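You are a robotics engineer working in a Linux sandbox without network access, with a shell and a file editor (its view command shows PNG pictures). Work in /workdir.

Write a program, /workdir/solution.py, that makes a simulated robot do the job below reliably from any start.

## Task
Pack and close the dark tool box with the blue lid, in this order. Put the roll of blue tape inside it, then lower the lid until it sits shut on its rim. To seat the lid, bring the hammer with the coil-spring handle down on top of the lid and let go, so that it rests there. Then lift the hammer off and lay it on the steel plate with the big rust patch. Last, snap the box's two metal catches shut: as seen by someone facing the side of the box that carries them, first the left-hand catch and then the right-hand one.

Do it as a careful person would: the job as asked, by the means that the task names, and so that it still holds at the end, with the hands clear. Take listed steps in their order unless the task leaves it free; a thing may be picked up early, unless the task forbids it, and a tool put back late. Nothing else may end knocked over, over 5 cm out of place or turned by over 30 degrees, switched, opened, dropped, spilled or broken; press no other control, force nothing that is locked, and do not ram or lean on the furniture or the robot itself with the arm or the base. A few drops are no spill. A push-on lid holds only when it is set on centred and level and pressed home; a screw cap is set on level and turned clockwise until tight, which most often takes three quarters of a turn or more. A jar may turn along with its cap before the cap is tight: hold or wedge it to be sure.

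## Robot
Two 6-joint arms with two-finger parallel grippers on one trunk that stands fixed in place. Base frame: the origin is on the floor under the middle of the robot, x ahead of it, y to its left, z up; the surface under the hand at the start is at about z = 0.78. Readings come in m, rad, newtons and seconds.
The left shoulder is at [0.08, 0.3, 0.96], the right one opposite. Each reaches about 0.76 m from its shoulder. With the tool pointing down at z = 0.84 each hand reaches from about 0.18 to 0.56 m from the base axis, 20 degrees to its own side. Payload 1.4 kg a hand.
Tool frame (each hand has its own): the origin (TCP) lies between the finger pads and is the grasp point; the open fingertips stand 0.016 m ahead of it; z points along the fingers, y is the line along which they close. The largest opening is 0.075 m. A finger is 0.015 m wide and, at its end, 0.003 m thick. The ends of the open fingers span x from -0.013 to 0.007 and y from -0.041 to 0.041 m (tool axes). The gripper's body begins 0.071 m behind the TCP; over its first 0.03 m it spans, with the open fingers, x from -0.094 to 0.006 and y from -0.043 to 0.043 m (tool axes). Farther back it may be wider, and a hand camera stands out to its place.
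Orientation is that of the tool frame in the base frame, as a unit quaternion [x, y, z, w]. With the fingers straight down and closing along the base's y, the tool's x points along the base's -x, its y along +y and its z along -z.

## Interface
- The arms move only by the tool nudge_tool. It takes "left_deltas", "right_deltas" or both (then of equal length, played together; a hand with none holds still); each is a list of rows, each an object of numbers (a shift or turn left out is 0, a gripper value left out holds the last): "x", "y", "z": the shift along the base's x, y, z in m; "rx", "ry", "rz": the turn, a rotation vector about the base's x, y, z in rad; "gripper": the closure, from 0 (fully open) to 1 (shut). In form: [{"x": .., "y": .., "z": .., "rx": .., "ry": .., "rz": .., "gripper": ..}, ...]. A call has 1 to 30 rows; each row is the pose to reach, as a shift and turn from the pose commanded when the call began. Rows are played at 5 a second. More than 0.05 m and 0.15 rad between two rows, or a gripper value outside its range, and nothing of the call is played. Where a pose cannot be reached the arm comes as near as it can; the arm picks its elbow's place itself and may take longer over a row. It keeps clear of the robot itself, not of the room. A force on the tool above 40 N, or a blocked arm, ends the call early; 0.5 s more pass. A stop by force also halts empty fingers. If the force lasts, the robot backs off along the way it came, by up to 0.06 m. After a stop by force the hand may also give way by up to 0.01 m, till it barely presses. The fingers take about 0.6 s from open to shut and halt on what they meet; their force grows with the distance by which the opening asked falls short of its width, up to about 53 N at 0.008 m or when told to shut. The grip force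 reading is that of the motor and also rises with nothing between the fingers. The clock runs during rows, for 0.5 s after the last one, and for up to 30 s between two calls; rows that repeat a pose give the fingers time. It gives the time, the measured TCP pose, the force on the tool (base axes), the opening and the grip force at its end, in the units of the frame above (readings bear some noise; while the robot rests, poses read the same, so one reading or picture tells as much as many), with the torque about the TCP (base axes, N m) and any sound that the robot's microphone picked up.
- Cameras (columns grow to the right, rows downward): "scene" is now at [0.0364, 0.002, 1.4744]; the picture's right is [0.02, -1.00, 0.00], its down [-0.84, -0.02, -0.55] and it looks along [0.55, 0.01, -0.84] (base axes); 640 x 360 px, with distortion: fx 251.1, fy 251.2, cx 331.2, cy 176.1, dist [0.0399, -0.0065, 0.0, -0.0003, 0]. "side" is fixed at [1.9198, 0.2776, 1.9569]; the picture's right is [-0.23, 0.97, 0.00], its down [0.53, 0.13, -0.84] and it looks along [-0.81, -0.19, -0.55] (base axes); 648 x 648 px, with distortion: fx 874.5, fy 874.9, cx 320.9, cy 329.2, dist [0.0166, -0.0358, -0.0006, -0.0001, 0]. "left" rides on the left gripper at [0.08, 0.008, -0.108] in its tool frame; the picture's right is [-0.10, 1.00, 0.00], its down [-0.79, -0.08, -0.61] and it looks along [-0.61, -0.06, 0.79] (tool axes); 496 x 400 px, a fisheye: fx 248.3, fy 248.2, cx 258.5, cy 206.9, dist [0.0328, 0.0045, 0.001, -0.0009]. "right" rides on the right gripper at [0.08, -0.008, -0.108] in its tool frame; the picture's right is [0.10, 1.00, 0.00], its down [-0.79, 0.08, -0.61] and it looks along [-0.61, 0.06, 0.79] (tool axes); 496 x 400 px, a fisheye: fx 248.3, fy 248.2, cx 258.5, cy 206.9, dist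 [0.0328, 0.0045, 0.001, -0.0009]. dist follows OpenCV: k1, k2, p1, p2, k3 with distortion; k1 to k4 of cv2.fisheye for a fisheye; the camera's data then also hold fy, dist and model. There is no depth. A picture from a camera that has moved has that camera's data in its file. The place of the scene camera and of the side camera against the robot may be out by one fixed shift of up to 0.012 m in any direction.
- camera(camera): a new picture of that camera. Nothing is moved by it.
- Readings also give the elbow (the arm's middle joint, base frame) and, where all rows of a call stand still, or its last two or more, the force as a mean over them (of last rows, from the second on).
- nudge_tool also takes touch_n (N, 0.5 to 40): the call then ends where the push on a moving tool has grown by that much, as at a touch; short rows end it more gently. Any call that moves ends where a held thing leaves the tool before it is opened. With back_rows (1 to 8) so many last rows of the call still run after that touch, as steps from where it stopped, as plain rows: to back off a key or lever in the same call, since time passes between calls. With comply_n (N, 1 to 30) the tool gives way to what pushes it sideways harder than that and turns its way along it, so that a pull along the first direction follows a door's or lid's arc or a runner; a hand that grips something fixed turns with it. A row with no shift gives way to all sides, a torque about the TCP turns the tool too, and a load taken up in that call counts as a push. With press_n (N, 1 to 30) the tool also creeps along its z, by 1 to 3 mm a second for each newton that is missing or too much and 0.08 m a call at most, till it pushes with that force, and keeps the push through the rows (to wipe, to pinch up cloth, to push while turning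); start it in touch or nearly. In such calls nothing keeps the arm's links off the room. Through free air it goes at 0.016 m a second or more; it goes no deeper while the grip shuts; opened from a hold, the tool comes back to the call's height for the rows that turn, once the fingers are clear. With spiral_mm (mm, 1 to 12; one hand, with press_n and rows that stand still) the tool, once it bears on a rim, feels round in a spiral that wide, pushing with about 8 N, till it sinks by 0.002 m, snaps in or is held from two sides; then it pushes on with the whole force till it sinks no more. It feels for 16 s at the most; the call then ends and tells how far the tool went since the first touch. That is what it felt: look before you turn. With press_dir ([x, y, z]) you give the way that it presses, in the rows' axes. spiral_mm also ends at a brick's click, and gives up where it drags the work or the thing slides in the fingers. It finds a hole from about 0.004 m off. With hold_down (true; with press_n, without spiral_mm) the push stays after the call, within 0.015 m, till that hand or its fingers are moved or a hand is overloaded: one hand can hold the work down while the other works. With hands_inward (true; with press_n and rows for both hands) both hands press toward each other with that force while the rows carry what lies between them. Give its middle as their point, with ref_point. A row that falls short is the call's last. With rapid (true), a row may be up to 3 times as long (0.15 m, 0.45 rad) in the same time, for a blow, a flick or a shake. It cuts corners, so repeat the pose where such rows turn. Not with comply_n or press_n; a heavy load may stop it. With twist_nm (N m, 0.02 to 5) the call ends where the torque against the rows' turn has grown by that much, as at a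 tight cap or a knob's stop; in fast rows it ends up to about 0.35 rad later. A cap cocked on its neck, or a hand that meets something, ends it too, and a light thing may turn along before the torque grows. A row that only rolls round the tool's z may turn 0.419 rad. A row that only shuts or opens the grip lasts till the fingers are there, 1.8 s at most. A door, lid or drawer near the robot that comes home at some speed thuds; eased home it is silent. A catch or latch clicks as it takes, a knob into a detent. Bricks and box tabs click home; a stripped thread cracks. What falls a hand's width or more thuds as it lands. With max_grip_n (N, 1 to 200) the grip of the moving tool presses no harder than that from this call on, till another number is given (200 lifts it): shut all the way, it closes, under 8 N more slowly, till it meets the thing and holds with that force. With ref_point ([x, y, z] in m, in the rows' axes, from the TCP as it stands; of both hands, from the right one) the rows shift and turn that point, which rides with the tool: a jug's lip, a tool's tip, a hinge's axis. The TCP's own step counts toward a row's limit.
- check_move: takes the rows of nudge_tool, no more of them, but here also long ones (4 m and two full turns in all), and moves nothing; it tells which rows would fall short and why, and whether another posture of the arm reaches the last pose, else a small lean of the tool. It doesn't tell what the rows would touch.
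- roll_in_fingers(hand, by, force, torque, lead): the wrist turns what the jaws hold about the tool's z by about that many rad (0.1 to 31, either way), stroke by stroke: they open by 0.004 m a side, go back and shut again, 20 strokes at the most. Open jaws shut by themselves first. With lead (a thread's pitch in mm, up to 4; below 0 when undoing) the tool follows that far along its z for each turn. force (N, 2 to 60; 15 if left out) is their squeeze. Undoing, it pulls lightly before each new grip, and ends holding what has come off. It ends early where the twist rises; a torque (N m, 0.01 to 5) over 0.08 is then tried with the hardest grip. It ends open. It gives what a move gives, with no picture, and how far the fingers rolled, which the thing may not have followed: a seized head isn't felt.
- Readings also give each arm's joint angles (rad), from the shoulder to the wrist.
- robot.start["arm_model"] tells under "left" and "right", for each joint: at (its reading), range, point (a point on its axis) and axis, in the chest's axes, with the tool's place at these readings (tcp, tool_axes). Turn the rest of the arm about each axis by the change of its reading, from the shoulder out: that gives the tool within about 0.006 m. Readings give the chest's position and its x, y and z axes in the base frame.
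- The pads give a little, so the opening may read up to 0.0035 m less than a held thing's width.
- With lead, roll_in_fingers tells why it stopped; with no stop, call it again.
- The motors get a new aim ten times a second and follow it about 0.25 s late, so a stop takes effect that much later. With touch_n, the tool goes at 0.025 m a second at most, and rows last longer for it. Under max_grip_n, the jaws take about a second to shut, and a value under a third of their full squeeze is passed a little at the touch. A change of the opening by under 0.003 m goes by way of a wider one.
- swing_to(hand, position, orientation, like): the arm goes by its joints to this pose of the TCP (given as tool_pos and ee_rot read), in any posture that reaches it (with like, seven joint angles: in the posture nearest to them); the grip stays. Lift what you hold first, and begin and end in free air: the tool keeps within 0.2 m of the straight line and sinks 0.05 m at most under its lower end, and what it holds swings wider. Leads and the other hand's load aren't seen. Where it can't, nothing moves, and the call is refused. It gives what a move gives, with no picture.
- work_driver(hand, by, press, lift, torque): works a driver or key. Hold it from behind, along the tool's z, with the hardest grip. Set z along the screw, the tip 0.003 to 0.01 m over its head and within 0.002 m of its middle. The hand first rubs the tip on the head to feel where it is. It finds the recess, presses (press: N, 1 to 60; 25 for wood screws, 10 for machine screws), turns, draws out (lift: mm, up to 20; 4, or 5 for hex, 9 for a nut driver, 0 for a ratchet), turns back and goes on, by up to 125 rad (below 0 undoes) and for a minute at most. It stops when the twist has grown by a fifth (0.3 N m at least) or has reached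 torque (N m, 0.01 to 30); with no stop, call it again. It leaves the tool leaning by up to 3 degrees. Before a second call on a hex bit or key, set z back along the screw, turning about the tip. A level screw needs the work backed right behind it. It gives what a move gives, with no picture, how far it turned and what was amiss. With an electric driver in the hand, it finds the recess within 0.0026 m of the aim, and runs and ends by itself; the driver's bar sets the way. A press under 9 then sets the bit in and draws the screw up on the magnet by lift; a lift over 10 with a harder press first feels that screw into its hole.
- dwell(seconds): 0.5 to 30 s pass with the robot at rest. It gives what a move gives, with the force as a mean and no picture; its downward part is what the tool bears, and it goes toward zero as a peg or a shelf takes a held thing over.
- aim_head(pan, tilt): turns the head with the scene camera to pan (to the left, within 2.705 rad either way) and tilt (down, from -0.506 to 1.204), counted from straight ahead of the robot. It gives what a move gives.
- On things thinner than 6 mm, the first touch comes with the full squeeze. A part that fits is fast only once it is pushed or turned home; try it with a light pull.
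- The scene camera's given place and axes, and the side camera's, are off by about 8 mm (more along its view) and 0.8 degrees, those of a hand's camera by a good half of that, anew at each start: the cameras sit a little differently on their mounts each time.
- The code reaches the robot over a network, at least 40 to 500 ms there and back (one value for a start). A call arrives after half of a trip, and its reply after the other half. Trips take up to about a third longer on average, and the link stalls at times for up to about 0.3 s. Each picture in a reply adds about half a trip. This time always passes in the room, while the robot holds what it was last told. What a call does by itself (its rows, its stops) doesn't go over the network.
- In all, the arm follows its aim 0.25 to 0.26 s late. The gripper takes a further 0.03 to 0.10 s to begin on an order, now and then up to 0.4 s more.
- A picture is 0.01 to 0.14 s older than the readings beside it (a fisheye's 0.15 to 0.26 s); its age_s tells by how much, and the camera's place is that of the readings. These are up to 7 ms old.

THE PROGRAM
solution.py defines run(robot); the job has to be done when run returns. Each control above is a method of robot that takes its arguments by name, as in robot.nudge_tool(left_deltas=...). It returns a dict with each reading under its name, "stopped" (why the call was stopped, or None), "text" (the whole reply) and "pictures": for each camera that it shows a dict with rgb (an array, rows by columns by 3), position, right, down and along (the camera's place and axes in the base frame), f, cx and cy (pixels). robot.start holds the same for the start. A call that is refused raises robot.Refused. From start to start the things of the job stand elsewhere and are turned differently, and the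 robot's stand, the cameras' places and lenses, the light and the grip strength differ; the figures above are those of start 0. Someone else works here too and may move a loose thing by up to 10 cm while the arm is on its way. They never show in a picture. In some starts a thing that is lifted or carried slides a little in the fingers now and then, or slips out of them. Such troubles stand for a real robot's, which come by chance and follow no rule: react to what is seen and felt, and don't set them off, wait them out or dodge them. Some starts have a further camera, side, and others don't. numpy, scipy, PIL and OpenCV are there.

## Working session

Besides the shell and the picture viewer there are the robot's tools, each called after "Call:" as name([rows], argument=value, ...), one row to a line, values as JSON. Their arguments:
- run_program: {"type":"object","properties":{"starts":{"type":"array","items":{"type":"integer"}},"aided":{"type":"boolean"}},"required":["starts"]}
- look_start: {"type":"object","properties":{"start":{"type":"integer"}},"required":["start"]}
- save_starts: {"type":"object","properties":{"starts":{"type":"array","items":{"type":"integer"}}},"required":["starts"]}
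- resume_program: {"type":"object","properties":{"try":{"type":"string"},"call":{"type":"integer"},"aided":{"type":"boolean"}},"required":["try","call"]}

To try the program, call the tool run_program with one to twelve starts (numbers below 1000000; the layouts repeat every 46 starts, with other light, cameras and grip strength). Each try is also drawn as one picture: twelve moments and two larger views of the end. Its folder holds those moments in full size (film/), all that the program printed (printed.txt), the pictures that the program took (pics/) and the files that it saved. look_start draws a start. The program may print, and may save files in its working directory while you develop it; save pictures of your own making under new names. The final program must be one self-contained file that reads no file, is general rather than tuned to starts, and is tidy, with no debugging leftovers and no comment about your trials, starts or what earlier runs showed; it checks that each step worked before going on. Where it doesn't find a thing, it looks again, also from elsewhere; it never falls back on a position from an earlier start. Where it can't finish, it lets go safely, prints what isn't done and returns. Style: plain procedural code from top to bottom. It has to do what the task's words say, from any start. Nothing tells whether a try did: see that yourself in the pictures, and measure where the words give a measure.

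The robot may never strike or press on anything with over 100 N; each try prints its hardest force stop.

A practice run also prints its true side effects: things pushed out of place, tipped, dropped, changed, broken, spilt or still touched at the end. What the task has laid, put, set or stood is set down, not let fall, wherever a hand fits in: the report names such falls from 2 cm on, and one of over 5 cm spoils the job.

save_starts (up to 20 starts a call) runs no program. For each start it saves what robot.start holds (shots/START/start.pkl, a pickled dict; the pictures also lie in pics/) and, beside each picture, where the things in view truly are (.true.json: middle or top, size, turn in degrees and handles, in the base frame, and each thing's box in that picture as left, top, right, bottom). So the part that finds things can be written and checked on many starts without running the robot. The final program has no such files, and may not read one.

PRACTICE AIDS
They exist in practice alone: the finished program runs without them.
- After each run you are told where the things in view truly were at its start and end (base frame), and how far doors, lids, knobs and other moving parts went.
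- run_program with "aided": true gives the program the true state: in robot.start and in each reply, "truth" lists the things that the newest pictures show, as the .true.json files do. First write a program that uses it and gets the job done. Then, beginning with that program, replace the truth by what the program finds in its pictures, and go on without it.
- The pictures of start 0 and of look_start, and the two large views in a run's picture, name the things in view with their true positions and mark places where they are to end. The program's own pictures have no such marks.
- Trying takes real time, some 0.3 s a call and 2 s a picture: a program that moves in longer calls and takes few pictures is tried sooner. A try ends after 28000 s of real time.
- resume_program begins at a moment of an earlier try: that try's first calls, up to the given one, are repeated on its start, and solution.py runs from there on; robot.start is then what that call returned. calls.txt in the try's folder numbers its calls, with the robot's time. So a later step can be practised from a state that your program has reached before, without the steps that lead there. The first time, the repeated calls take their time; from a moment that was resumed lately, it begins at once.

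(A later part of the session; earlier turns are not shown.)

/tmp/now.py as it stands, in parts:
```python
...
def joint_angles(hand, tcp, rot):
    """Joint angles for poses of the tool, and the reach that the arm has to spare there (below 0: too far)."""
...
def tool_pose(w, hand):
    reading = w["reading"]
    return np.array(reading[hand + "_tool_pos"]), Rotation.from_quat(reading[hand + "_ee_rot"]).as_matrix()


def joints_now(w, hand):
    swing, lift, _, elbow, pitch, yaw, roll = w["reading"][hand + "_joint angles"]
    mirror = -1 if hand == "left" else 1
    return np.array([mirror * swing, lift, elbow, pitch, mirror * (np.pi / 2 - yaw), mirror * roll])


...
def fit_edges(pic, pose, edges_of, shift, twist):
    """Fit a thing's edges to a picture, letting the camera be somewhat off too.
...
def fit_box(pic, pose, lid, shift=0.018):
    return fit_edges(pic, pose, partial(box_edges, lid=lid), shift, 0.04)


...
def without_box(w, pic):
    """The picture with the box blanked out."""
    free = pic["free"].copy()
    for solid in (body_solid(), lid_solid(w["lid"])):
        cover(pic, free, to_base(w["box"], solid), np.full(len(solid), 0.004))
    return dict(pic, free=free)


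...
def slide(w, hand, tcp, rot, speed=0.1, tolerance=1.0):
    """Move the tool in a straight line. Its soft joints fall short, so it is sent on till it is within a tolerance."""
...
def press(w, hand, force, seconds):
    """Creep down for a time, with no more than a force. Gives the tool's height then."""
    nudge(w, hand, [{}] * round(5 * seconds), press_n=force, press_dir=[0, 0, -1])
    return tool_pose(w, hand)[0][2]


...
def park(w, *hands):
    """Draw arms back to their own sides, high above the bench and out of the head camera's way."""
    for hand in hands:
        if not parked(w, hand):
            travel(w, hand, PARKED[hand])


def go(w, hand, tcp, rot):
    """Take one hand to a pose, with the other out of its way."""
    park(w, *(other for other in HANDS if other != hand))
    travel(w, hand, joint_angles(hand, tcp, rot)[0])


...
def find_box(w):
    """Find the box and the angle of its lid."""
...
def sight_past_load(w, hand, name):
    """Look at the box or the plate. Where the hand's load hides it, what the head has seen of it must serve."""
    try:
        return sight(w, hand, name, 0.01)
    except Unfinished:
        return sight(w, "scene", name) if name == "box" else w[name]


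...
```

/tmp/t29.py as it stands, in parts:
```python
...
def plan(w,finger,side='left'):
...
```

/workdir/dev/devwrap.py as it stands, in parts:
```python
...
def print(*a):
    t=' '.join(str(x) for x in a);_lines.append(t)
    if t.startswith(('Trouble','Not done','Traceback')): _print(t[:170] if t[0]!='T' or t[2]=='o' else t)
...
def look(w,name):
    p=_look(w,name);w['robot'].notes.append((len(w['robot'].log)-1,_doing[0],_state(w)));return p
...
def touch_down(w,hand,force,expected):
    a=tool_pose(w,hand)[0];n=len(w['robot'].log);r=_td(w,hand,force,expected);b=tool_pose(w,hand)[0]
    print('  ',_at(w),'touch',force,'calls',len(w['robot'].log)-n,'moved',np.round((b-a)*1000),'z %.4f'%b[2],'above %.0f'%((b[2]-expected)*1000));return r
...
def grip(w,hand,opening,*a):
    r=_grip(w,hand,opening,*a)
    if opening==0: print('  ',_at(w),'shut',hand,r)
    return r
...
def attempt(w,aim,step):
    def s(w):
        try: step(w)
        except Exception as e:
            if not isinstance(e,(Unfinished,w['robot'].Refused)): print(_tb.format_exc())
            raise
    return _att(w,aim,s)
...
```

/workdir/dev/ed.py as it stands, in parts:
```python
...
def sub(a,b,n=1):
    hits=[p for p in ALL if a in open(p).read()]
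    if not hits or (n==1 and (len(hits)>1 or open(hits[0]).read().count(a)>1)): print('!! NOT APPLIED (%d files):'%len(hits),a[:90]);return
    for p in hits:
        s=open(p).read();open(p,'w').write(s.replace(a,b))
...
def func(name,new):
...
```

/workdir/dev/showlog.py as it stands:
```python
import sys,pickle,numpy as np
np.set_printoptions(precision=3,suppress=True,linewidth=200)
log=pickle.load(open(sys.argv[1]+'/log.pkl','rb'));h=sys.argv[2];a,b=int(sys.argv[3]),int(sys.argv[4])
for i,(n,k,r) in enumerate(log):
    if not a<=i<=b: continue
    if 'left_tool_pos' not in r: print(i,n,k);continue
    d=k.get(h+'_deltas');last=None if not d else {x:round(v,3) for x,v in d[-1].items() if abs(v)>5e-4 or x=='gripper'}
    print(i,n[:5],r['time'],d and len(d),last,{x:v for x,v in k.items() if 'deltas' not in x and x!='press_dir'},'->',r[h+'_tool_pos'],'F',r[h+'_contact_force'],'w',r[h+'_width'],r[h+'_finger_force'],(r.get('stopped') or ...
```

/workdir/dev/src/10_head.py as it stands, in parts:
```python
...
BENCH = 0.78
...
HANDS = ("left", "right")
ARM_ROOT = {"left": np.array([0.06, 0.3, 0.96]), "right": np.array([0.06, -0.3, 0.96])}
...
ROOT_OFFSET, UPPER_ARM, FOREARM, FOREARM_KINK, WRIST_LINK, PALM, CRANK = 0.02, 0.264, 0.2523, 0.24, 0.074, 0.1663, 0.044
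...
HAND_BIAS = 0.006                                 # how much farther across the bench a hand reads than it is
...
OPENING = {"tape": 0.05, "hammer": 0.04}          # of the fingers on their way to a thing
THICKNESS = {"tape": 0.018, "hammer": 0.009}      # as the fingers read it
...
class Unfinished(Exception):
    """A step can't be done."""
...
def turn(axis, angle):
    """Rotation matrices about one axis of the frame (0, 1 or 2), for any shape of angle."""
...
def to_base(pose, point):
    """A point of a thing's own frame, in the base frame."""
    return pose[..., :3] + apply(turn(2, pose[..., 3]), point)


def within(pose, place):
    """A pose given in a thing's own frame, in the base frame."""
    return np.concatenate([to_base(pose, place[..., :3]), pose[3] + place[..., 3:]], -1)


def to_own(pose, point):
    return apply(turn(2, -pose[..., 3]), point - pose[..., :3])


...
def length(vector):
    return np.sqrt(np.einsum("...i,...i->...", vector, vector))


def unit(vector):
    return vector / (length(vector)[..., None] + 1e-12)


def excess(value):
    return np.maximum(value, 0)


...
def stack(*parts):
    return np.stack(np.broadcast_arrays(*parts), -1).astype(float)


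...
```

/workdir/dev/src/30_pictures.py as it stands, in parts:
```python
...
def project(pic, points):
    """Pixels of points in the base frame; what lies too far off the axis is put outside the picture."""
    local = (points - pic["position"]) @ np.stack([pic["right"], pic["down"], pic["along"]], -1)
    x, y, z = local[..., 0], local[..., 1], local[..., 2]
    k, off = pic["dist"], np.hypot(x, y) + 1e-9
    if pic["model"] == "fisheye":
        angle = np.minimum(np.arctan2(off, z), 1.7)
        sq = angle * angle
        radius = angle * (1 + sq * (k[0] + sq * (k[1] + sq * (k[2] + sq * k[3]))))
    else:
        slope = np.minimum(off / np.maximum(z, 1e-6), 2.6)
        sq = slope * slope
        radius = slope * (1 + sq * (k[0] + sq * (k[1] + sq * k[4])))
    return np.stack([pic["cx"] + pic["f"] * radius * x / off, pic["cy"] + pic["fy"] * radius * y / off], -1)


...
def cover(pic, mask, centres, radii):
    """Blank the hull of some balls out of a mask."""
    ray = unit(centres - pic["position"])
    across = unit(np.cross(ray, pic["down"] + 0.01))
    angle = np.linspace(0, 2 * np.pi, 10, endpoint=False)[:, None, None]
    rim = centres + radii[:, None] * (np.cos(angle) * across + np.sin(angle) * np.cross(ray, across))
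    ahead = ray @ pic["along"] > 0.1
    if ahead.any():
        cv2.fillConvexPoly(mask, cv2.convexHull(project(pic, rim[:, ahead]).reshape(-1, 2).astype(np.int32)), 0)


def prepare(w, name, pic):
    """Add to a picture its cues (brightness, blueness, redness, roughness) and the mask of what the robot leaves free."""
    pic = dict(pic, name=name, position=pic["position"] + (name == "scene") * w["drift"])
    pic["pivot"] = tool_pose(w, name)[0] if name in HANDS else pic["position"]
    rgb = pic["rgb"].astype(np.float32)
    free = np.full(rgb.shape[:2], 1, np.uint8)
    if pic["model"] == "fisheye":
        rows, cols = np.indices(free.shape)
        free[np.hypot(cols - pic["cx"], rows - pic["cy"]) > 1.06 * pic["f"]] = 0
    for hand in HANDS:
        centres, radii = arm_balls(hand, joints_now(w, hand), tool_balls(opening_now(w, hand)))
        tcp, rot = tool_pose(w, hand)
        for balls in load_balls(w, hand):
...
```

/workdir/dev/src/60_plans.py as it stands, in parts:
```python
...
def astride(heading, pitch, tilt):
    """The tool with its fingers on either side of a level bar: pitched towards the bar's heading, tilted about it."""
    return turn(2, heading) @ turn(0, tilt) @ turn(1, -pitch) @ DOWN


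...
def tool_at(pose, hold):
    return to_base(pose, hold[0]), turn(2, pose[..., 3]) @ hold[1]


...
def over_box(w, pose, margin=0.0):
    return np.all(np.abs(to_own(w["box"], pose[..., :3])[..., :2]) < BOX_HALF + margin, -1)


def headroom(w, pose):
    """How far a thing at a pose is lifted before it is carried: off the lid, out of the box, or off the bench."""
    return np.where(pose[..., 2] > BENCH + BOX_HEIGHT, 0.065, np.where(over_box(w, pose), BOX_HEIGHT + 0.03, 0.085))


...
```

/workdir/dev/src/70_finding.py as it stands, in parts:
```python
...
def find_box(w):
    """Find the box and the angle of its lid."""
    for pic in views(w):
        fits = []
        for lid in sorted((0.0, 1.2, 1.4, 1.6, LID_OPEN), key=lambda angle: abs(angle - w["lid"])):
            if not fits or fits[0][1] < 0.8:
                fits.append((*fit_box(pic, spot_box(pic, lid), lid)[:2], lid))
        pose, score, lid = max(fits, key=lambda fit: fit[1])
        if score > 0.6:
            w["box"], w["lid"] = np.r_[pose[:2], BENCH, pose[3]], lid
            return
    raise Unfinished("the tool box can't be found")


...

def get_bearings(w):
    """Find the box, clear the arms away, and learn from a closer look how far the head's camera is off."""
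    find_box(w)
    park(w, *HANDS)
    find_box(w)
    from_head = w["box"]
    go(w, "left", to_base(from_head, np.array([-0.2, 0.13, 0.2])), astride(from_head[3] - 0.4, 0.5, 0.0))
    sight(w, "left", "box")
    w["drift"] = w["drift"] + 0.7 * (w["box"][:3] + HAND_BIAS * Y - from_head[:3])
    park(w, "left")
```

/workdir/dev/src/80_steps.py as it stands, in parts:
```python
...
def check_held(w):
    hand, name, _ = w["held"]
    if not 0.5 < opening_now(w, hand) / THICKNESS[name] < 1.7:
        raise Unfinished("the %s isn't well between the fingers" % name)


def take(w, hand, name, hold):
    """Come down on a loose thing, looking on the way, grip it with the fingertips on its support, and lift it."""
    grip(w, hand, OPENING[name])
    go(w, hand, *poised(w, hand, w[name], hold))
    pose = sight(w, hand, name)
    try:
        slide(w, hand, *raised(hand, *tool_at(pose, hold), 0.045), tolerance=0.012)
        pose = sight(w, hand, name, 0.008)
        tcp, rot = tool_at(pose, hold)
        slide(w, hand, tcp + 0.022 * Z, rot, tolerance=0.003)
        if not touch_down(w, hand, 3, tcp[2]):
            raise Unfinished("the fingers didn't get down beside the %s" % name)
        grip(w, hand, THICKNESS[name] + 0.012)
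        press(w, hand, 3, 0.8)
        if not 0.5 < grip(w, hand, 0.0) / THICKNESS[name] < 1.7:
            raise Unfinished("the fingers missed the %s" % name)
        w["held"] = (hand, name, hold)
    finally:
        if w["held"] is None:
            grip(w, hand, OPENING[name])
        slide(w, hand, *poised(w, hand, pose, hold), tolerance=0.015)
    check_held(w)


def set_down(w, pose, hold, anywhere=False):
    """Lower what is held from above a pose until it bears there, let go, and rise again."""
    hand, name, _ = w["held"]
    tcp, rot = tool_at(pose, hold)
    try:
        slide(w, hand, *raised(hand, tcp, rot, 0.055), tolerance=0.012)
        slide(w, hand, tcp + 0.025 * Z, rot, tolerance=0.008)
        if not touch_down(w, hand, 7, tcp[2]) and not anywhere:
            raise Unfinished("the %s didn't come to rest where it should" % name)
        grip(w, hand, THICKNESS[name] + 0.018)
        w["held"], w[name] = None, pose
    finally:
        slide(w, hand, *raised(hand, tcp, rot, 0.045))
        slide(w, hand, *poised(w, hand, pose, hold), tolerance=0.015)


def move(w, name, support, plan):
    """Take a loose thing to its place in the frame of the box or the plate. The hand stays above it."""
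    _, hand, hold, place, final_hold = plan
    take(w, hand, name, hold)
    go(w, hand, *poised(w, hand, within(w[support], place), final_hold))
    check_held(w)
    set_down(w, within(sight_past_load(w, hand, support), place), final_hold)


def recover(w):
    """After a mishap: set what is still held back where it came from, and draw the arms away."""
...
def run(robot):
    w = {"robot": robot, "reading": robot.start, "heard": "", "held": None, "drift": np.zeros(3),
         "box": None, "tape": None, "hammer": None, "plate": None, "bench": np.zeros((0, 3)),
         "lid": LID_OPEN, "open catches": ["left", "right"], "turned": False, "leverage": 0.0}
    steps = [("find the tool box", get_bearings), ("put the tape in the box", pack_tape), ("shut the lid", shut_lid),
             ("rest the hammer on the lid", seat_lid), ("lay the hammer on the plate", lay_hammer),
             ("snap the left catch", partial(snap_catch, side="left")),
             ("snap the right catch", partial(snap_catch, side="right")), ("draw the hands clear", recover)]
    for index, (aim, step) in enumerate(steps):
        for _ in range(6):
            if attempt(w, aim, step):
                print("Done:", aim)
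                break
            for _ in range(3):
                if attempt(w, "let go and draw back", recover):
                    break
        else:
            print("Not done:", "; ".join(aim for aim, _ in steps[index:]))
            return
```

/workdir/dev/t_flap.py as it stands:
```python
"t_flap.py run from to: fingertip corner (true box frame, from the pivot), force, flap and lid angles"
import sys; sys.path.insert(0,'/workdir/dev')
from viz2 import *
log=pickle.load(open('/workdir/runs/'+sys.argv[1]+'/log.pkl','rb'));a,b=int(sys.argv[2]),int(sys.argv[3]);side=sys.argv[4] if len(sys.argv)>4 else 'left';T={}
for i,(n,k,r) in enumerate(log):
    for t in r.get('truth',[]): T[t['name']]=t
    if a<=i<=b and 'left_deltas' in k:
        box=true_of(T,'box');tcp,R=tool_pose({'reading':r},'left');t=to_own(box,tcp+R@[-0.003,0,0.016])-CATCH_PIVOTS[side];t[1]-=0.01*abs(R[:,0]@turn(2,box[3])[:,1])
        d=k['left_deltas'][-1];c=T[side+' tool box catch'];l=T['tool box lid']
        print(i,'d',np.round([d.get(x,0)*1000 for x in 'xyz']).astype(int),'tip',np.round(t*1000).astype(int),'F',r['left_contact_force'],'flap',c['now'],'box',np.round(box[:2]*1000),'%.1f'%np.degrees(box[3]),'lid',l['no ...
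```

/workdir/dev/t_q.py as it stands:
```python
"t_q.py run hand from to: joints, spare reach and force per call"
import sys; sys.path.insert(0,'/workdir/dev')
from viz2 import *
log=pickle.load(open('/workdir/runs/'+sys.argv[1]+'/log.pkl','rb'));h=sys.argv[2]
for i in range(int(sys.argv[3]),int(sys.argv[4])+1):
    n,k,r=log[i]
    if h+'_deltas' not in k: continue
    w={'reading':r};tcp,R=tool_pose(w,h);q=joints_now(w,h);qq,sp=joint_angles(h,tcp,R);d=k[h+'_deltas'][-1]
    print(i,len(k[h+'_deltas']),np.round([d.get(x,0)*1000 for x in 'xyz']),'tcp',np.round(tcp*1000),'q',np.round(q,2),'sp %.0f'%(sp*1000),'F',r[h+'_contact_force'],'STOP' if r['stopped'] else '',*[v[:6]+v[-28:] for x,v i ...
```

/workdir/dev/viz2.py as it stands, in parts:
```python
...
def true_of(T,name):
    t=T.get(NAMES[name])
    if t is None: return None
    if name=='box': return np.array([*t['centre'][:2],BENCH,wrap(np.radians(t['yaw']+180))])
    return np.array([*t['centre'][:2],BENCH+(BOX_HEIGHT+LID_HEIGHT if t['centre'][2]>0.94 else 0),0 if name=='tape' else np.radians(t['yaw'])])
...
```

```bash
cd /workdir && sed -n '/Done: shut/,/Done: rest/p' runs/015_start167/dev.txt | cut -c1-150 | grep -v "find_box\|plan_seating"; cat > dev/t_spare.py <<'EOF'
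"t_spare.py rundirs: least spare reach per step"
import sys,re; sys.path.insert(0,'/workdir/dev')
from viz2 import *
for path in sys.argv[1:]:
    log=pickle.load(open(path+'/log.pkl','rb'));ends=[];last=0
    for l in open(path+'/dev.txt'):
        m=re.search(r'#(\d+)',l)
        if m: last=int(m.group(1))
        if l.startswith('Done'): ends.append(last)
    sp=np.full(len(log),99.)
    for i,(n,k,r) in enumerate(log):
        for h in HANDS:
            if h+'_deltas' in k: sp[i]=1000*(UPPER_ARM+FOREARM-np.sqrt(UPPER_ARM**2+FOREARM**2+2*UPPER_ARM*FOREARM*np.cos(joints_now({'reading':r},h)[2]-FOREARM_KINK)))
    print(path[5:8],path.split('start')[1],[int(sp[a:b].min()) for a,b in zip(ends,ends[1:]) if b>a])
EOF
python3 dev/t_spare.py runs/01[45]_*
```

```text
Done: shut the lid
   #53 t105 find hammer [1.0, 0.68] err [10  4  0 -4] 
   plan_relay 13s 0.77 left hold [0.034 0.    0.017] [ 0.19  -0.    -0.982] place [-0.378 -0.01   0.     4.839]
   #56 t139 sight left hammer [0.94] err [-1  1 -8 -1] 
   #58 t142 sight left hammer 0.008 [0.91] err [-4  1 -9  0] 
   #62 t149 touch 3 calls 2 moved [  1.   0. -15.] z 0.7946 above 6
   #65 t152 shut left 0.0086
   #69 t161 sight left box 0.01 [0.98] err [  7   2 -12   1] lid 0.00
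   #73 t168 touch 7 calls 2 moved [  5.  -4. -15.] z 0.7939 above 9
   #79 t178 find hammer [1.0, 0.68, 1.0] err [  8   1 -12  -3] 
   #82 t201 sight right hammer [0.61, 0.56] err [  9  57 -10   0] 
   #84 t204 sight right hammer 0.008 [0.48] err [  3  65 -16   2] 
   #89 t212 touch 3 calls 2 moved [ 0. -0.  0.] z 0.8100 above 29
Trouble, trying to rest the hammer on the lid: the fingers didn't get down beside the hammer
   #95 t223 find hammer [1.0, 0.68, 0.65] err [ 4  0  0 -3] 
   #98 t246 sight right hammer [0.82] err [ 0  9 15  0] 
   #100 t249 sight right hammer 0.008 [0.68] err [ 0 14  3  1] 
   #103 t254 touch 3 calls 2 moved [  0.   2. -13.] z 0.8092 above 9
   #106 t258 shut right 0.0083
   #110 t266 sight right box 0.01 [0.63] err [-3  9  8  0] lid 0.00
   #116 t277 touch 7 calls 2 moved [  6.   4. -18.] z 0.9945 above 12
   #122 t286 find hammer [0.66, 0.93, 0.92] err [7 9 8 2] 
Done: rest the hammer on the lid
014 11 [42, 23, 0, 18, 57, 70]
014 12 [33, 26, 0, 17, 64, 83]
014 121 [16, 3, 1, 0, 0, 40]
014 13 [27, 31, 5, 0, 44, 74]
014 14 [39, 43, 27, 26, 88, 99]
014 15 [43, 21, 9, 0, 46, 66]
014 17 [43, 30, 25, 57, 40, 76]
014 18 [57, 37, 8, 76, 72, 99]
014 21 [57, 17, 0, 34, 47, 89, 262]
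014 22 [61, 37, 32, 35, 58, 63]
014 23 [48, 18, 15, 29, 50, 59]
014 24 [57, 46, 10, 29, 74, 99]
015 140 [17, 13, 11, 25, 12, 55]
015 167 [12, 6, 2, 6, 0, 21]
015 181 [26, 31, 0, 0, 14, 57, 90]
015 213 [10, 3, 0, 0, 0, 24]
015 25 [27, 16, 23, 25, 81, 85]
015 27 [57, 42, 25, 25, 49, 66]
015 28 [46, 35, 11, 38, 50, 73]
015 30 [10, 13, 3, 18, 33, 61, 77]
015 31 [10, 6, 19]
015 32 [52, 22, 19]
```

```bash
cd /workdir && python3 dev/viz2.py 82,84,98,100 runs/015_start167 && python3 - <<'EOF'
import cv2
a=cv2.imread('/workdir/dev/m0.png');print(a.shape);cv2.imwrite('/workdir/dev/m0.png',cv2.resize(a,None,fx=0.75,fy=0.75,interpolation=cv2.INTER_AREA))
EOF
```

```text
(400, 1984, 3)
```

View /workdir/dev/m0.png

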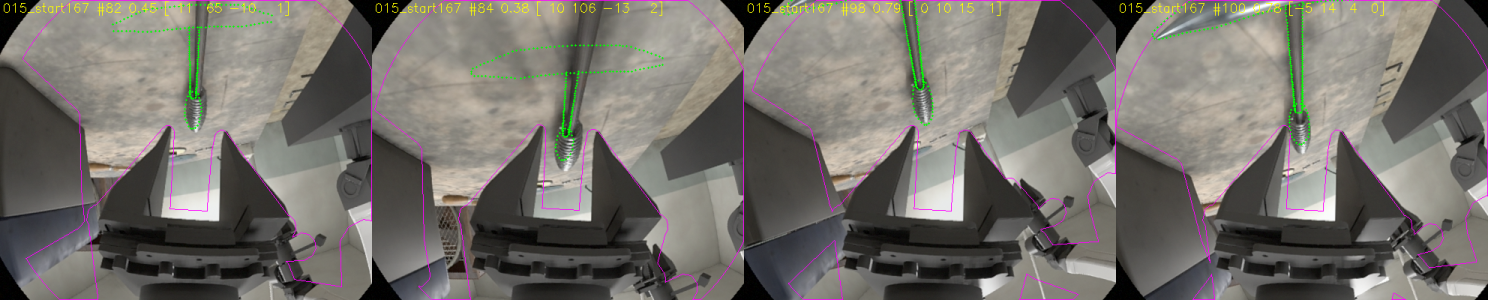

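```bash
cd /workdir && grep -A12 "Done: lay" runs/015_start213/dev.txt | cut -c1-140; python3 dev/t_flap.py 015_start213 148 176 | cut -c1-130
```

```text
Done: lay the hammer on the plate
   #139 t297 find_box [0.93] err [ 2 -6  0  0] lid 0.00
   plan_catch 0s 4.62 [-0.012 -0.295  0.13   0.539]
   plan_catch 0s 2.82 [-0.012 -0.321  0.225  0.383]
   plan_catch 0s 1.70 [-0.012 -0.711  0.109  1.061]
   plan_catch 0s 0.79 [-0.012 -0.78   0.105  1.052]
   #140 t308 shut left 0.0001
   #142 t311 sight left box [0.72] err [11 -1  7  0] lid 0.00
   #156 t332 push calls 17 heard  end True stroke y 0.104
   #158 t335 find_box [0.92] err [ 2 -3  0  0] lid 0.00
   plan_catch 0s 1.10 [-0.012 -0.745  0.087  1.008]
   #159 t337 shut left 0.0001
   #161 t342 sight left box [0.84] err [ 6  2 -8 -2] lid 0.00
148 d [  2 -11  -1] tip [-271   -4  -36] F [8.0, 4.1, -3.3] flap 90.0 box [653.  51.] -24.0 lid -0.0 
149 d [ -4 -12   1] tip [-268   -8  -35] F [5.1, 4.7, -2.4] flap 90.0 box [653.  51.] -24.0 lid -0.0 
150 d [ -8 -13   0] tip [-264   -6  -36] F [5.9, 4.5, -1.2] flap 90.0 box [651.  47.] -22.0 lid -0.0 
151 d [ -8 -11   1] tip [-263   -8  -37] F [6.3, 4.2, -1.8] flap 90.0 box [647.  39.] -20.0 lid -0.0 
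152 d [ -6 -14   2] tip [-261   -6  -36] F [5.3, 4.5, -2.6] flap 90.0 box [644.  29.] -17.0 lid -0.0 
153 d [ -3 -10   1] tip [-261   -8  -36] F [3.2, 4.9, -2.1] flap 90.0 box [643.  22.] -16.0 lid -0.0 
154 d [-1 -6  1] tip [-260   -6  -35] F [3.8, 5.0, -2.6] flap 90.0 box [643.  18.] -15.0 lid -0.0 
155 d [-5 70  0] tip [-283   48  -23] F [-4.9, -3.1, 0.8] flap 90.0 box [643.  18.] -15.0 lid -0.0 
156 d [  3  12 -12] tip [-282   60  -34] F [-4.9, -4.3, 1.3] flap 90.0 box [643.  18.] -15.0 lid -0.0 
157 d [-302  271  167] tip [-648  265  123] F [3.3, 2.2, 1.9] flap 90.0 box [643.  18.] -15.0 lid -0.0 
159 d [0 0 0] tip [-649  264  122] F [0.9, 1.8, 2.3] flap 90.0 box [643.  18.] -15.0 lid -0.0 
160 d [ 523 -325 -165] tip [-54  67 -22] F [2.6, 0.1, -1.1] flap 90.0 box [643.  18.] -15.0 lid -0.0 
162 d [ 10   1 -16] tip [-44  68 -38] F [-13.8, -1.0, 4.9] flap 90.0 box [643.  18.] -15.0 lid -0.0 
163 d [ 6 -8 -1] tip [-38  65 -38] F [-5.6, 1.0, 3.2] flap 90.0 box [643.  18.] -15.0 lid -0.0 
164 d [ 3 -9  0] tip [-33  57 -38] F [-8.0, 0.6, 2.8] flap 90.0 box [643.  18.] -15.0 lid -0.0 
165 d [  7 -10  -1] tip [-23  49 -39] F [-9.6, 0.1, 2.5] flap 90.0 box [643.  18.] -15.0 lid -0.0 
166 d [  6 -11   1] tip [-13  40 -35] F [-8.8, 2.1, 3.9] flap 90.0 box [643.  18.] -15.0 lid -0.0 
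167 d [  5 -10  -4] tip [ -8  32 -44] F [-0.2, 0.3, 1.3] flap 90.0 box [643.  18.] -15.0 lid -0.0 
168 d [ 4 -4 13] tip [ -7  28 -52] F [3.7, -0.6, -3.8] flap 89.2 box [643.  18.] -15.0 lid -0.0 
169 d [ 4  0 15] tip [ -4  28 -38] F [-3.4, 0.6, 0.9] flap 89.2 box [643.  18.] -15.0 lid -0.0 
170 d [ 2  0 14] tip [ -4  28 -28] F [2.8, -0.2, -2.9] flap 89.2 box [643.  18.] -15.0 lid -0.0 
171 d [ 2  0 10] tip [-2 28 -8] F [-8.3, 1.4, 2.2] flap 72.3 box [644.  18.] -15.0 lid -0.0 
172 d [-2 -3 14] tip [-2 27 11] F [-10.0, 1.4, 2.1] flap 59.2 box [644.  18.] -15.0 lid -0.0 
173 d [ -5 -14   8] tip [-5 12 17] F [-13.0, 1.2, 0.8] flap 48.5 box [644.  18.] -15.0 lid -0.0 
174 d [ -3 -11   4] tip [-12  10   2] F [3.3, 2.6, -2.6] flap 37.7 box [646.  17.] -16.0 lid -0.0 
175 d [ 5  3 16] tip [-12  10   4] F [-13.2, 3.2, 0.0] flap 29.2 box [647.  17.] -16.0 lid -0.0 
176 d [ 3  3 13] tip [-5 10 27] F [1.1, 0.3, -2.3] flap 0.1 box [647.  17.] -16.0 lid -0.0 click
```

```bash
cd /workdir && cat > dev/t_lid.py <<'EOF'
"t_lid.py rundirs: the box's true shift and turn through the lid step"
import sys; sys.path.insert(0,'/workdir/dev')
from viz2 import *
for path in sys.argv[1:]:
    log=pickle.load(open(path+'/log.pkl','rb'));T={};o=[];b0=None;done=0
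    for i,(n,k,r) in enumerate(log):
        for t in r.get('truth',[]): T[t['name']]=t
        lid=T['tool box lid']['now'];b=true_of(T,'box')
        if lid>104: b0=b;continue
        if 'right_deltas' in k and done<3:
            done+=lid<0.5
            if 'gripper' in k['right_deltas'][0] and lid>1: continue
            q=joints_now({'reading':r},'right');d=to_own(b0,b[:3])
            o.append('%.0f:%d,%d,%.0f%s'%(lid,d[0]*1000,d[1]*1000,np.degrees(b[3]-b0[3]),'*' if q[2]<0.55 else ''))
    print(path.split('start')[1],[l.split()[2:] for l in open(path+'/dev.txt') if 'plan_lid' in l][0][0],*o)
EOF
python3 dev/t_lid.py runs/015_* runs/014_start{121,18,13}; grep -h "plan_lid" runs/015_start{213,167,181,31,140}/dev.txt;  python3 dev/t_q.py 015_start213 right 38 50
```

```text
140 0.44 85:0,0,0 22:0,1,0 3:0,1,0 -0:0,1,0 -0:0,1,0 -0:0,1,0
167 1.33 101:0,0,0 83:0,0,0 20:0,0,0 -0:-4,-8,-1 -0:-1,-1,-3 -0:0,2,-3
181 0.32 90:0,0,0 23:-5,-3,-1 12:-7,-4,-1 -0:-9,-5,-1 -0:-9,-5,-1 -0:-9,-5,-1
213 1.24 86:0,0,0 21:0,0,0 -0:-6,-13,-1 -0:-3,-5,-3* -0:-1,-1,-4*
25 0.15 104:0,0,1 85:0,1,1 20:3,4,1 2:3,4,1 -0:3,4,1 -0:3,5,1 -0:3,5,1
27 0.13 83:0,0,0 16:1,1,0 2:0,1,0 -0:0,1,0 -0:0,1,0 -0:0,1,0
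28 0.16 86:0,0,0 21:0,0,0 9:0,0,0 -0:0,0,0 -0:0,0,0 -0:0,0,0
30 0.28 104:1,2,0 84:2,2,0 22:2,2,0 11:2,2,0 -0:2,2,0 -0:2,2,0 -0:2,2,0
31 0.46 87:0,0,0 26:-6,-5,-2 16:-6,-5,-2 5:-6,-5,-2 -0:-6,-5,-2 -0:-6,-5,-2 -0:-6,-5,-2
32 0.14 84:0,0,0 23:0,0,0 10:0,0,0 -0:0,0,0 -0:0,0,0 -0:0,0,0
121 1.28 104:4,5,1 86:4,5,1 24:4,5,1 -0:1,0,1 -0:3,3,0* -0:4,5,0*
18 0.27 87:0,0,0 21:-2,-3,-1 9:-8,-7,-2 -0:-10,-7,-2 -0:-10,-7,-2 -0:-10,-7,-2
13 0.21 85:0,1,0 22:0,0,0 11:0,-1,0 -0:-1,-1,0 -0:-1,-1,0 -0:-1,-1,0
   plan_lid 1s 1.24 [-0.045  0.733 -0.182  0.002  0.627]
   plan_lid 1s 1.33 [-0.045  0.745 -0.166 -0.001  0.656]
   plan_lid 1s 0.32 [-0.045  0.731 -0.132  0.001  0.078]
   plan_lid 1s 0.46 [-0.045  0.717 -0.164  0.002  0.248]
   plan_lid 1s 0.44 [-0.045  0.73  -0.13   0.001  0.216]
39 4 [19. 20.  7.] tcp [ 503. -126.  995.] q [ 0.19  0.42  2.47 -1.38  0.28  1.65] sp 289 F [-2.0, -2.4, -0.2] 
40 6 [31. 11.  4.] tcp [ 532. -117. 1000.] q [ 0.2   0.48  2.34 -1.32  0.26  1.64] sp 259 F [-4.5, -3.7, 2.5] 
41 8 [14. 34. 28.] tcp [ 551.  -86. 1021.] q [ 0.28  0.35  2.18 -0.88  0.16  1.5 ] sp 223 F [-1.0, -1.6, -1.4] 
42 1 [0 0 0] tcp [ 552.  -85. 1026.] q [ 0.28  0.34  2.17 -0.87  0.16  1.5 ] sp 222 F [0.4, -0.6, 0.1] 
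43 19 [ 48. 119.  -8.] tcp [ 601.   42. 1023.] q [ 0.58  0.76  0.93  0.49 -0.27  1.05] sp 31 F [-3.4, -4.0, -3.9] 
44 8 [  7.  18. -16.] tcp [601.  59. 994.] q [ 0.6   0.89  0.76  0.61 -0.28  1.08] sp 18 F [-2.0, -2.0, -2.6] 
45 21 [  7.  17. -23.] tcp [607.  69. 993.] q [ 0.62  1.03  0.48  0.77 -0.33  1.08] sp 4 F [-10.0, -7.0, 0.7] 
46 6 [0 0 0] tcp [610.  72. 992.] q [ 0.62  1.01  0.54  0.7  -0.33  1.08] sp 6 F [4.0, 2.1, 7.1] 
47 1 [0 0 0] tcp [ 617.   78. 1000.] q [ 0.62  1.02  0.53  0.66 -0.34  1.09] sp 5 F [7.2, 6.3, 5.5] 
48 6 [-32.  -7.  72.] tcp [ 582.   67. 1034.] q [ 0.65  0.85  0.69  0.71 -0.37  1.1 ] sp 13 F [-0.6, -1.0, -2.0] 
49 4 [ 2.  4. 39.] tcp [ 584.   70. 1072.] q [ 0.65  0.82  0.65  0.7  -0.37  1.1 ] sp 10 F [-3.7, -3.0, -3.6] 
50 21 [-369. -587.  -52.] tcp [ 216. -520. 1031.] q [-0.96 -0.24  1.85  1.08  0.02  0.  ] sp 159 F [2.5, -1.9, 2.5] 
```

```bash
cd /workdir && for d in runs/01[45]_*; do echo "$d $(sed -n '1,/Done: shut/p' $d/dev.txt | grep -c thud) $(grep -c thud $d/dev.txt)"; done | awk '$3>0'; python3 dev/showlog.py runs/015_start32 right 53 60 | cut -c1-200; python3 - <<'EOF'
import pickle
log=pickle.load(open('/workdir/runs/015_start32/log.pkl','rb'))
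for i in range(53,60): print(i,[t['now'] for t in log[i][2].get('truth',[]) if t['name']=='tool box lid'],log[i][2].get('heard'))
print([l for l in log[57][2]['text'].split('\n') if 'thud' in l])
EOF
```

```text
runs/014_start121 1 6
runs/014_start17 1 1
runs/014_start18 1 1
runs/014_start24 1 1
runs/015_start140 1 1
runs/015_start167 1 1
runs/015_start213 1 1
runs/015_start28 1 1
runs/015_start30 1 1
runs/015_start31 1 1
runs/015_start32 1 1
53 nudge 104.0 8 {'x': 0.003, 'y': 0.036, 'z': 0.028, 'rx': -0.147, 'ry': 0.01} {} -> [0.4947, -0.233, 1.0095] F [-1.1, -2.7, -2.0] w 0.0551 0.7  
54 nudge 106.7 1 {'gripper': 1.0} {'max_grip_n': 25} -> [0.4964, -0.2329, 1.0244] F [0.1, -2.6, 1.1] w 0.022 23.1  
55 nudge 111.6 21 {'x': 0.009, 'y': 0.128, 'z': -0.008, 'rx': -1.043, 'ry': 0.074} {} -> [0.5096, -0.0989, 1.0203] F [-5.6, -0.3, -0.6] w 0.022 22.6  
56 nudge 114.0 8 {'x': 0.001, 'y': 0.019, 'z': -0.016, 'rx': -0.186, 'ry': 0.013} {} -> [0.5115, -0.0775, 1.0029] F [-4.7, -1.2, -0.6] w 0.0228 24.0  
57 nudge 118.9 21 {'x': 0.001, 'y': 0.018, 'z': -0.023, 'rx': -0.216, 'ry': 0.015} {} -> [0.511, -0.0599, 0.9841] F [-5.8, -2.3, 1.0] w 0.0227 23.5  thud
58 nudge 120.8 6 {} {'press_n': 5} -> [0.5113, -0.0599, 0.9839] F [0.9, 2.0, 8.8] w 0.0227 23.8  
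59 nudge 122.3 1 {'gripper': 0.4} {'max_grip_n': 200} -> [0.5115, -0.0587, 0.9861] F [-1.0, -1.0, 1.4] w 0.045 0.0  
60 nudge 124.4 7 {'x': -0.023, 'z': 0.083, 'rx': 0.027, 'ry': -0.048} {} -> [0.487, -0.0626, 1.0384] F [1.6, 0.3, -0.7] w 0.045 0.0  
53 [83.7] None
54 [84.3] None
55 [22.6] None
56 [10.2] None
57 [-0.0] thud
58 [-0.0] None
59 [-0.0] None
['heard: thud']
```

```bash
cd /workdir && cat > /tmp/e3.py <<'EOF'
exec(open('/workdir/dev/ed.py').read())
# head camera: take over the turn and height that the box fit finds
sub('''    local = (points - pic["position"]) @ np.stack([pic["right"], pic["down"], pic["along"]], -1)
''','''    local = (points - pic["position"]) @ pic["axes"]
''')
sub('np.cross(ray, pic["down"] + 0.01)','np.cross(ray, pic["axes"][:, 1] + 0.01)')
sub('ahead = ray @ pic["along"] > 0.1','ahead = ray @ pic["axes"][:, 2] > 0.1')
sub('''    pic = dict(pic, name=name, position=pic["position"] + (name == "scene") * w["drift"])
    pic["pivot"] = tool_pose(w, name)[0] if name in HANDS else pic["position"]
''','''    pic = dict(pic, name=name, axes=np.stack([pic["right"], pic["down"], pic["along"]], -1))
    if name in HANDS:
        pic["pivot"] = tool_pose(w, name)[0]
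    else:
        pic["pivot"] = pic["position"] = pic["position"] + w["head shift"]
        pic["axes"] = pic["axes"] @ Rotation.from_rotvec(w["head turn"]).as_matrix()
''')
sub('''    """Find the box and the angle of its lid."""''','''    """Find the box and the angle of its lid. Gives the picture that shows it."""''')
sub('''np.r_[pose[:2], BENCH, pose[3]], lid
            return
''','''np.r_[pose[:2], BENCH, pose[3]], lid
            return pic
''')
func('get_bearings','''
def get_bearings(w):
    """Find the box and clear the arms away. The box's shape, and a closer look, tell how the head's camera is off."""
    find_box(w)
    park(w, *HANDS)
    pic = find_box(w)
    from_head, _, change = fit_box(pic, w["box"], w["lid"])
    go(w, "left", to_base(from_head, np.array([-0.2, 0.13, 0.2])), astride(from_head[3] - 0.4, 0.5, 0.0))
    sight(w, "left", "box", reach=0.07)
    if pic["name"] == "scene":
        w["head turn"] += change[4:] @ pic["axes"]
        w["head shift"] += 0.7 * (w["box"][:3] + HAND_BIAS * Y - from_head[:3]) + change[2] * Z
    park(w, "left")
''')
sub('''"held": None, "drift": np.zeros(3),
''','''"held": None, "mishaps": 0,
         "head shift": np.zeros(3), "head turn": np.zeros(3),
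''')
func('sight','''
def sight(w, camera, name, shift=0.018, reach=0.035):
    """Look closely at a thing whose place is known to within a shift. Gives the pose to aim that camera's hand at.

    A thing seen beyond some reach from its place counts as moved, which calls for a new plan. With each mishap it gets
    likelier that the hand is off instead.
    """
    pic, believed = look(w, camera), w[name]
    on_box = over_box(w, believed, 0.02)
    if not on_box:
        pic = without_box(w, pic)
    edges_of, twist, enough = {"box": (partial(box_edges, lid=w["lid"]), 0.04, 0.45),
                               "tape": (tape_edges, 1e-4, 0.5),
                               "hammer": (partial(hammer_edges, on_box=on_box), 0.06, 0.4),
                               "plate": (plate_edges, 0.1, 0.6)}[name]
    guess = believed
    for _ in range(3):
        pose, score, _ = fit_edges(pic, guess, edges_of, shift, twist)
        last, guess = guess, np.r_[pose[:2], believed[2], pose[3]]
        if length(guess[:2] - last[:2]) < 1.3 * shift:
            break
    if score < enough or length(guess[:2] - believed[:2]) > reach + 0.008 * w["mishaps"]:
        raise Unfinished("the %s isn't where it was" % name)
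    w[name] = guess
    return pose
''')
sub('''        for _ in range(6):
            if attempt(w, aim, step):''','''        for w["mishaps"] in range(6):
            if attempt(w, aim, step):''')
# keep the elbow bent over things
func('poised','''
def above(hand, pose, hold, rise):
    """The tool's pose at a height over a hold on a thing, leant further where the elbow would straighten.

    A straight arm can't tell the forces on it.
    """
    tcp, rot = raised(hand, *tool_at(pose, hold), rise)
    rots = leant(hand, tcp, rot, np.linspace(0, 0.2, 21))
    return tcp, rots[np.minimum(joint_angles(hand, tcp, rots)[1], 0.018).argmax()]


def poised(w, hand, pose, hold):
    """The tool's pose at full headroom over a hold on a thing."""
    return above(hand, pose, hold, headroom(w, pose))
''')
func('raised','''
def leant(hand, tcp, rot, angle):
    """The tool's axes when it leans away from the shoulder by an angle, which eases the reach."""
    lean = angle[..., None] * unit(np.cross(tcp - ARM_ROOT[hand], Z))
    return Rotation.from_rotvec(lean.reshape(-1, 3)).as_matrix().reshape(lean.shape + (3,)) @ rot


def raised(hand, tcp, rot, rise):
    """A pose of the tool above another. Higher up it leans more."""
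    rise = np.asarray(rise)
    return tcp + rise[..., None] * Z, leant(hand, tcp, rot, 2.2 * excess(rise - 0.025))
''')
func('take','''
def take(w, hand, name, hold):
    """Come down on a loose thing, looking on the way, grip it with the fingertips on its support, and lift it."""
    grip(w, hand, OPENING[name])
    go(w, hand, *poised(w, hand, w[name], hold))
    pose = sight(w, hand, name)
    try:
        slide(w, hand, *above(hand, pose, hold, 0.045), tolerance=0.012)
        pose = sight(w, hand, name, 0.008)
        tcp, rot = above(hand, pose, hold, 0.022)
        hold = hold[0], turn(2, -pose[3]) @ rot
        slide(w, hand, tcp, rot, tolerance=0.003)
        if not touch_down(w, hand, 3, tcp[2] - 0.022):
            raise Unfinished("the fingers didn't get down beside the %s" % name)
        grip(w, hand, THICKNESS[name] + 0.012)
        press(w, hand, 3, 0.8)
        if not 0.5 < grip(w, hand, 0.0) / THICKNESS[name] < 1.7:
            raise Unfinished("the fingers missed the %s" % name)
        w["held"] = (hand, name, hold)
    finally:
        if w["held"] is None:
            grip(w, hand, OPENING[name])
        slide(w, hand, *poised(w, hand, pose, hold), tolerance=0.015)
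    check_held(w)
''')
func('set_down','''
def set_down(w, pose, hold, anywhere=False):
    """Lower what is held from above a pose until it bears there, let go, and rise again."""
    hand, name, _ = w["held"]
    tcp, rot = above(hand, pose, hold, 0.025)
    try:
        slide(w, hand, *above(hand, pose, hold, 0.055), tolerance=0.012)
        slide(w, hand, tcp, rot, tolerance=0.008)
        if not touch_down(w, hand, 7, tcp[2] - 0.025) and not anywhere:
            raise Unfinished("the %s didn't come to rest where it should" % name)
        grip(w, hand, THICKNESS[name] + 0.018)
        w["held"], w[name] = None, pose
    finally:
        slide(w, hand, *above(hand, pose, hold, 0.045))
        slide(w, hand, *poised(w, hand, pose, hold), tolerance=0.015)
''')
func('move','''
def move(w, name, support, plan):
    """Take a loose thing to its place in the frame of the box or the plate. The hand stays above it."""
    _, hand, hold, place, (point, rot) = plan
    take(w, hand, name, hold)
    final_hold = point, rot @ hold[1].T @ w["held"][2][1]     # the tool may have leant further than planned
    go(w, hand, *poised(w, hand, within(w[support], place), final_hold))
    check_held(w)
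    set_down(w, within(sight_past_load(w, hand, support), place), final_hold)
''')
EOF
cp -r dev/src /tmp/src_c6; python3 /tmp/e3.py; grep -n '"drift"\|drift' dev/src/*.py dev/*.py | cut -c1-150 | head -20; cat dev/lib.py
```

```text
dev/t_head.py:15:            key=('box',w['lid']>0,tuple(w['drift']))
dev/t_head.py:16:            if key in seen or np.all(w['drift']==0): continue
dev/t_p.py:6:    T=truth(s);return {'box':tpose(T,'tool box'),'lid':LID_OPEN,'open catches':['left','right'],'tape':tpose(T,'masking tape'),'hammer':t
import json,pickle,glob,numpy as np,cv2
from scipy.spatial.transform import Rotation as Rot
def truth(s):
    T={}
    for f in sorted(glob.glob(f'/workdir/shots/{s}/pics/*.true.json')):
        for t in json.load(open(f))['things']: T.setdefault(t['name'],t)
    return T
def start(s): return pickle.load(open(f'/workdir/shots/{s}/start.pkl','rb'))
def project(c,P):
    P=np.asarray(P,float); d=P-np.asarray(c['position'])
    x=d@np.asarray(c['right']);y=d@np.asarray(c['down']);z=d@np.asarray(c['along'])
    k=c['dist']
    if c['model']=='fisheye':
        r=np.hypot(x,y)+1e-12; t=np.arctan2(r,z);t2=t*t
        s=t*(1+t2*(k[0]+t2*(k[1]+t2*(k[2]+t2*k[3]))))/r; a=x*s;b=y*s
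    else:
        x=x/z;y=y/z;r2=x*x+y*y;s=1+r2*(k[0]+r2*(k[1]+r2*k[4]))
        a=x*s+2*k[2]*x*y+k[3]*(r2+2*x*x);b=y*s+k[2]*(r2+2*y*y)+2*k[3]*x*y
    return np.stack([c['f']*a+c['cx'],c['fy']*b+c['cy']],-1)
def loadpic(path):
    c=json.load(open(path.replace('.png','.json')))
    c['rgb']=cv2.imread(path)[:,:,::-1].copy()
    for k in ('position','right','down','along','dist'): c[k]=np.array(c[k])
    return c
def rect(c,o,e1,e2,r1,r2,res,grid=0.02,g=0.7):
    a=np.arange(r1[0],r1[1],res);b=np.arange(r2[1],r2[0],-res)
    A,B=np.meshgrid(a,b)
    uv=project(c,np.asarray(o)+A[...,None]*np.asarray(e1)+B[...,None]*np.asarray(e2)).astype(np.float32)
    im=cv2.remap(np.ascontiguousarray(c['rgb'][:,:,::-1]),uv[...,0],uv[...,1],cv2.INTER_CUBIC)
    im=np.clip(255*(im/255.)**g,0,255).astype(np.uint8)
    if grid:
        for x in np.arange(np.ceil(r1[0]/grid),r1[1]/grid):
            for y in np.arange(np.ceil(r2[0]/grid),r2[1]/grid):
                cv2.circle(im,(int(round((x*grid-r1[0])/res)),int(round((r2[1]-y*grid)/res))),3 if (x%5==0 and y%5==0) else 1,(0,0,255) if x==0 or y==0 else (0,255,255),-1)
    return im
def boxframe(T):
    b=T['tool box'];y=np.radians(b['yaw']+180)
    l=T['tool box lid']
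    d=np.array(b['centre'][:2])-np.array(l['pivot'][:2])
    if 'left tool box catch' in T and 'right tool box catch' in T:
        d=np.array(T['left tool box catch']['pivot'])-np.array(T['right tool box catch']['pivot']); y=np.arctan2(d[1],d[0])
    return np.array([b['centre'][0],b['centre'][1],0]),np.array([np.cos(y),np.sin(y),0]),np.array([-np.sin(y),np.cos(y),0])
def tile(ims,cols):
    h=max(i.shape[0] for i in ims);w=max(i.shape[1] for i in ims)
    ims=[cv2.copyMakeBorder(i,0,h-i.shape[0],0,w-i.shape[1],0) for i in ims]
    while len(ims)%cols: ims.append(np.zeros_like(ims[0]))
    return np.vstack([np.hstack(ims[i:i+cols]) for i in range(0,len(ims),cols)])
from scipy.optimize import least_squares
import itertools
def moved_cam(c,x,about=None):
    R=Rot.from_rotvec(x[3:6]).as_matrix();c=dict(c)
    p=np.array(c['position']);a=p if about is None else np.array(about)
    c['position']=a+R@(p-a)+x[:3]
    for k in ('right','down','along'): c[k]=R@np.array(c[k])
    return c
def corners(t):
    y=np.radians(t['yaw']);R=Rot.from_euler('z',y).as_matrix()
    return np.array(t['centre'])+(np.array(list(itertools.product((-.5,.5),repeat=3)))*t['size'])@R.T
def truecam(c,things,about=None,verbose=False):
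    ts=[t for t in things if 'box' in t and 'size' in t and t['tilt'] in (0,1,2,180)]
    if len(ts)<2: return None
    C=[corners(t) for t in ts];B=np.array([t['box'] for t in ts],float)
    h,w=c['rgb'].shape[:2]
    ok=(B>[-50,-50,-50,-50])&(B<[w+50,h+50,w+50,h+50])
    def res(x):
        cc=moved_cam(c,x,about);r=[]
        for k in C:
            uv=project(cc,k);r.append(np.r_[uv.min(0),uv.max(0)])
        return np.r_[((np.array(r)-B)*ok).ravel()/0.5,x[:3]/0.01,x[3:]/0.05]
    s=least_squares(res,np.zeros(6),loss='soft_l1')
    if verbose: print([t['name'] for t in ts],np.round(s.fun[:-6].reshape(-1,4)*0.5,1))
    return moved_cam(c,s.x,about),s.x,np.median(np.abs(s.fun[:-6]))*0.5,len(ts)
def loadsrc(g,*skip):
    for f in sorted(glob.glob('/workdir/dev/src/*.py')):
        exec(compile(open(f).read(),f,'exec'),g)
def tpose(T,name):
    if name=='tool box':
        o,U,V=boxframe(T);return np.array([o[0],o[1],0.78,np.arctan2(U[1],U[0])])
    t=T[name];return np.array([t['centre'][0],t['centre'][1],0.78,np.radians(t['yaw'])])
```

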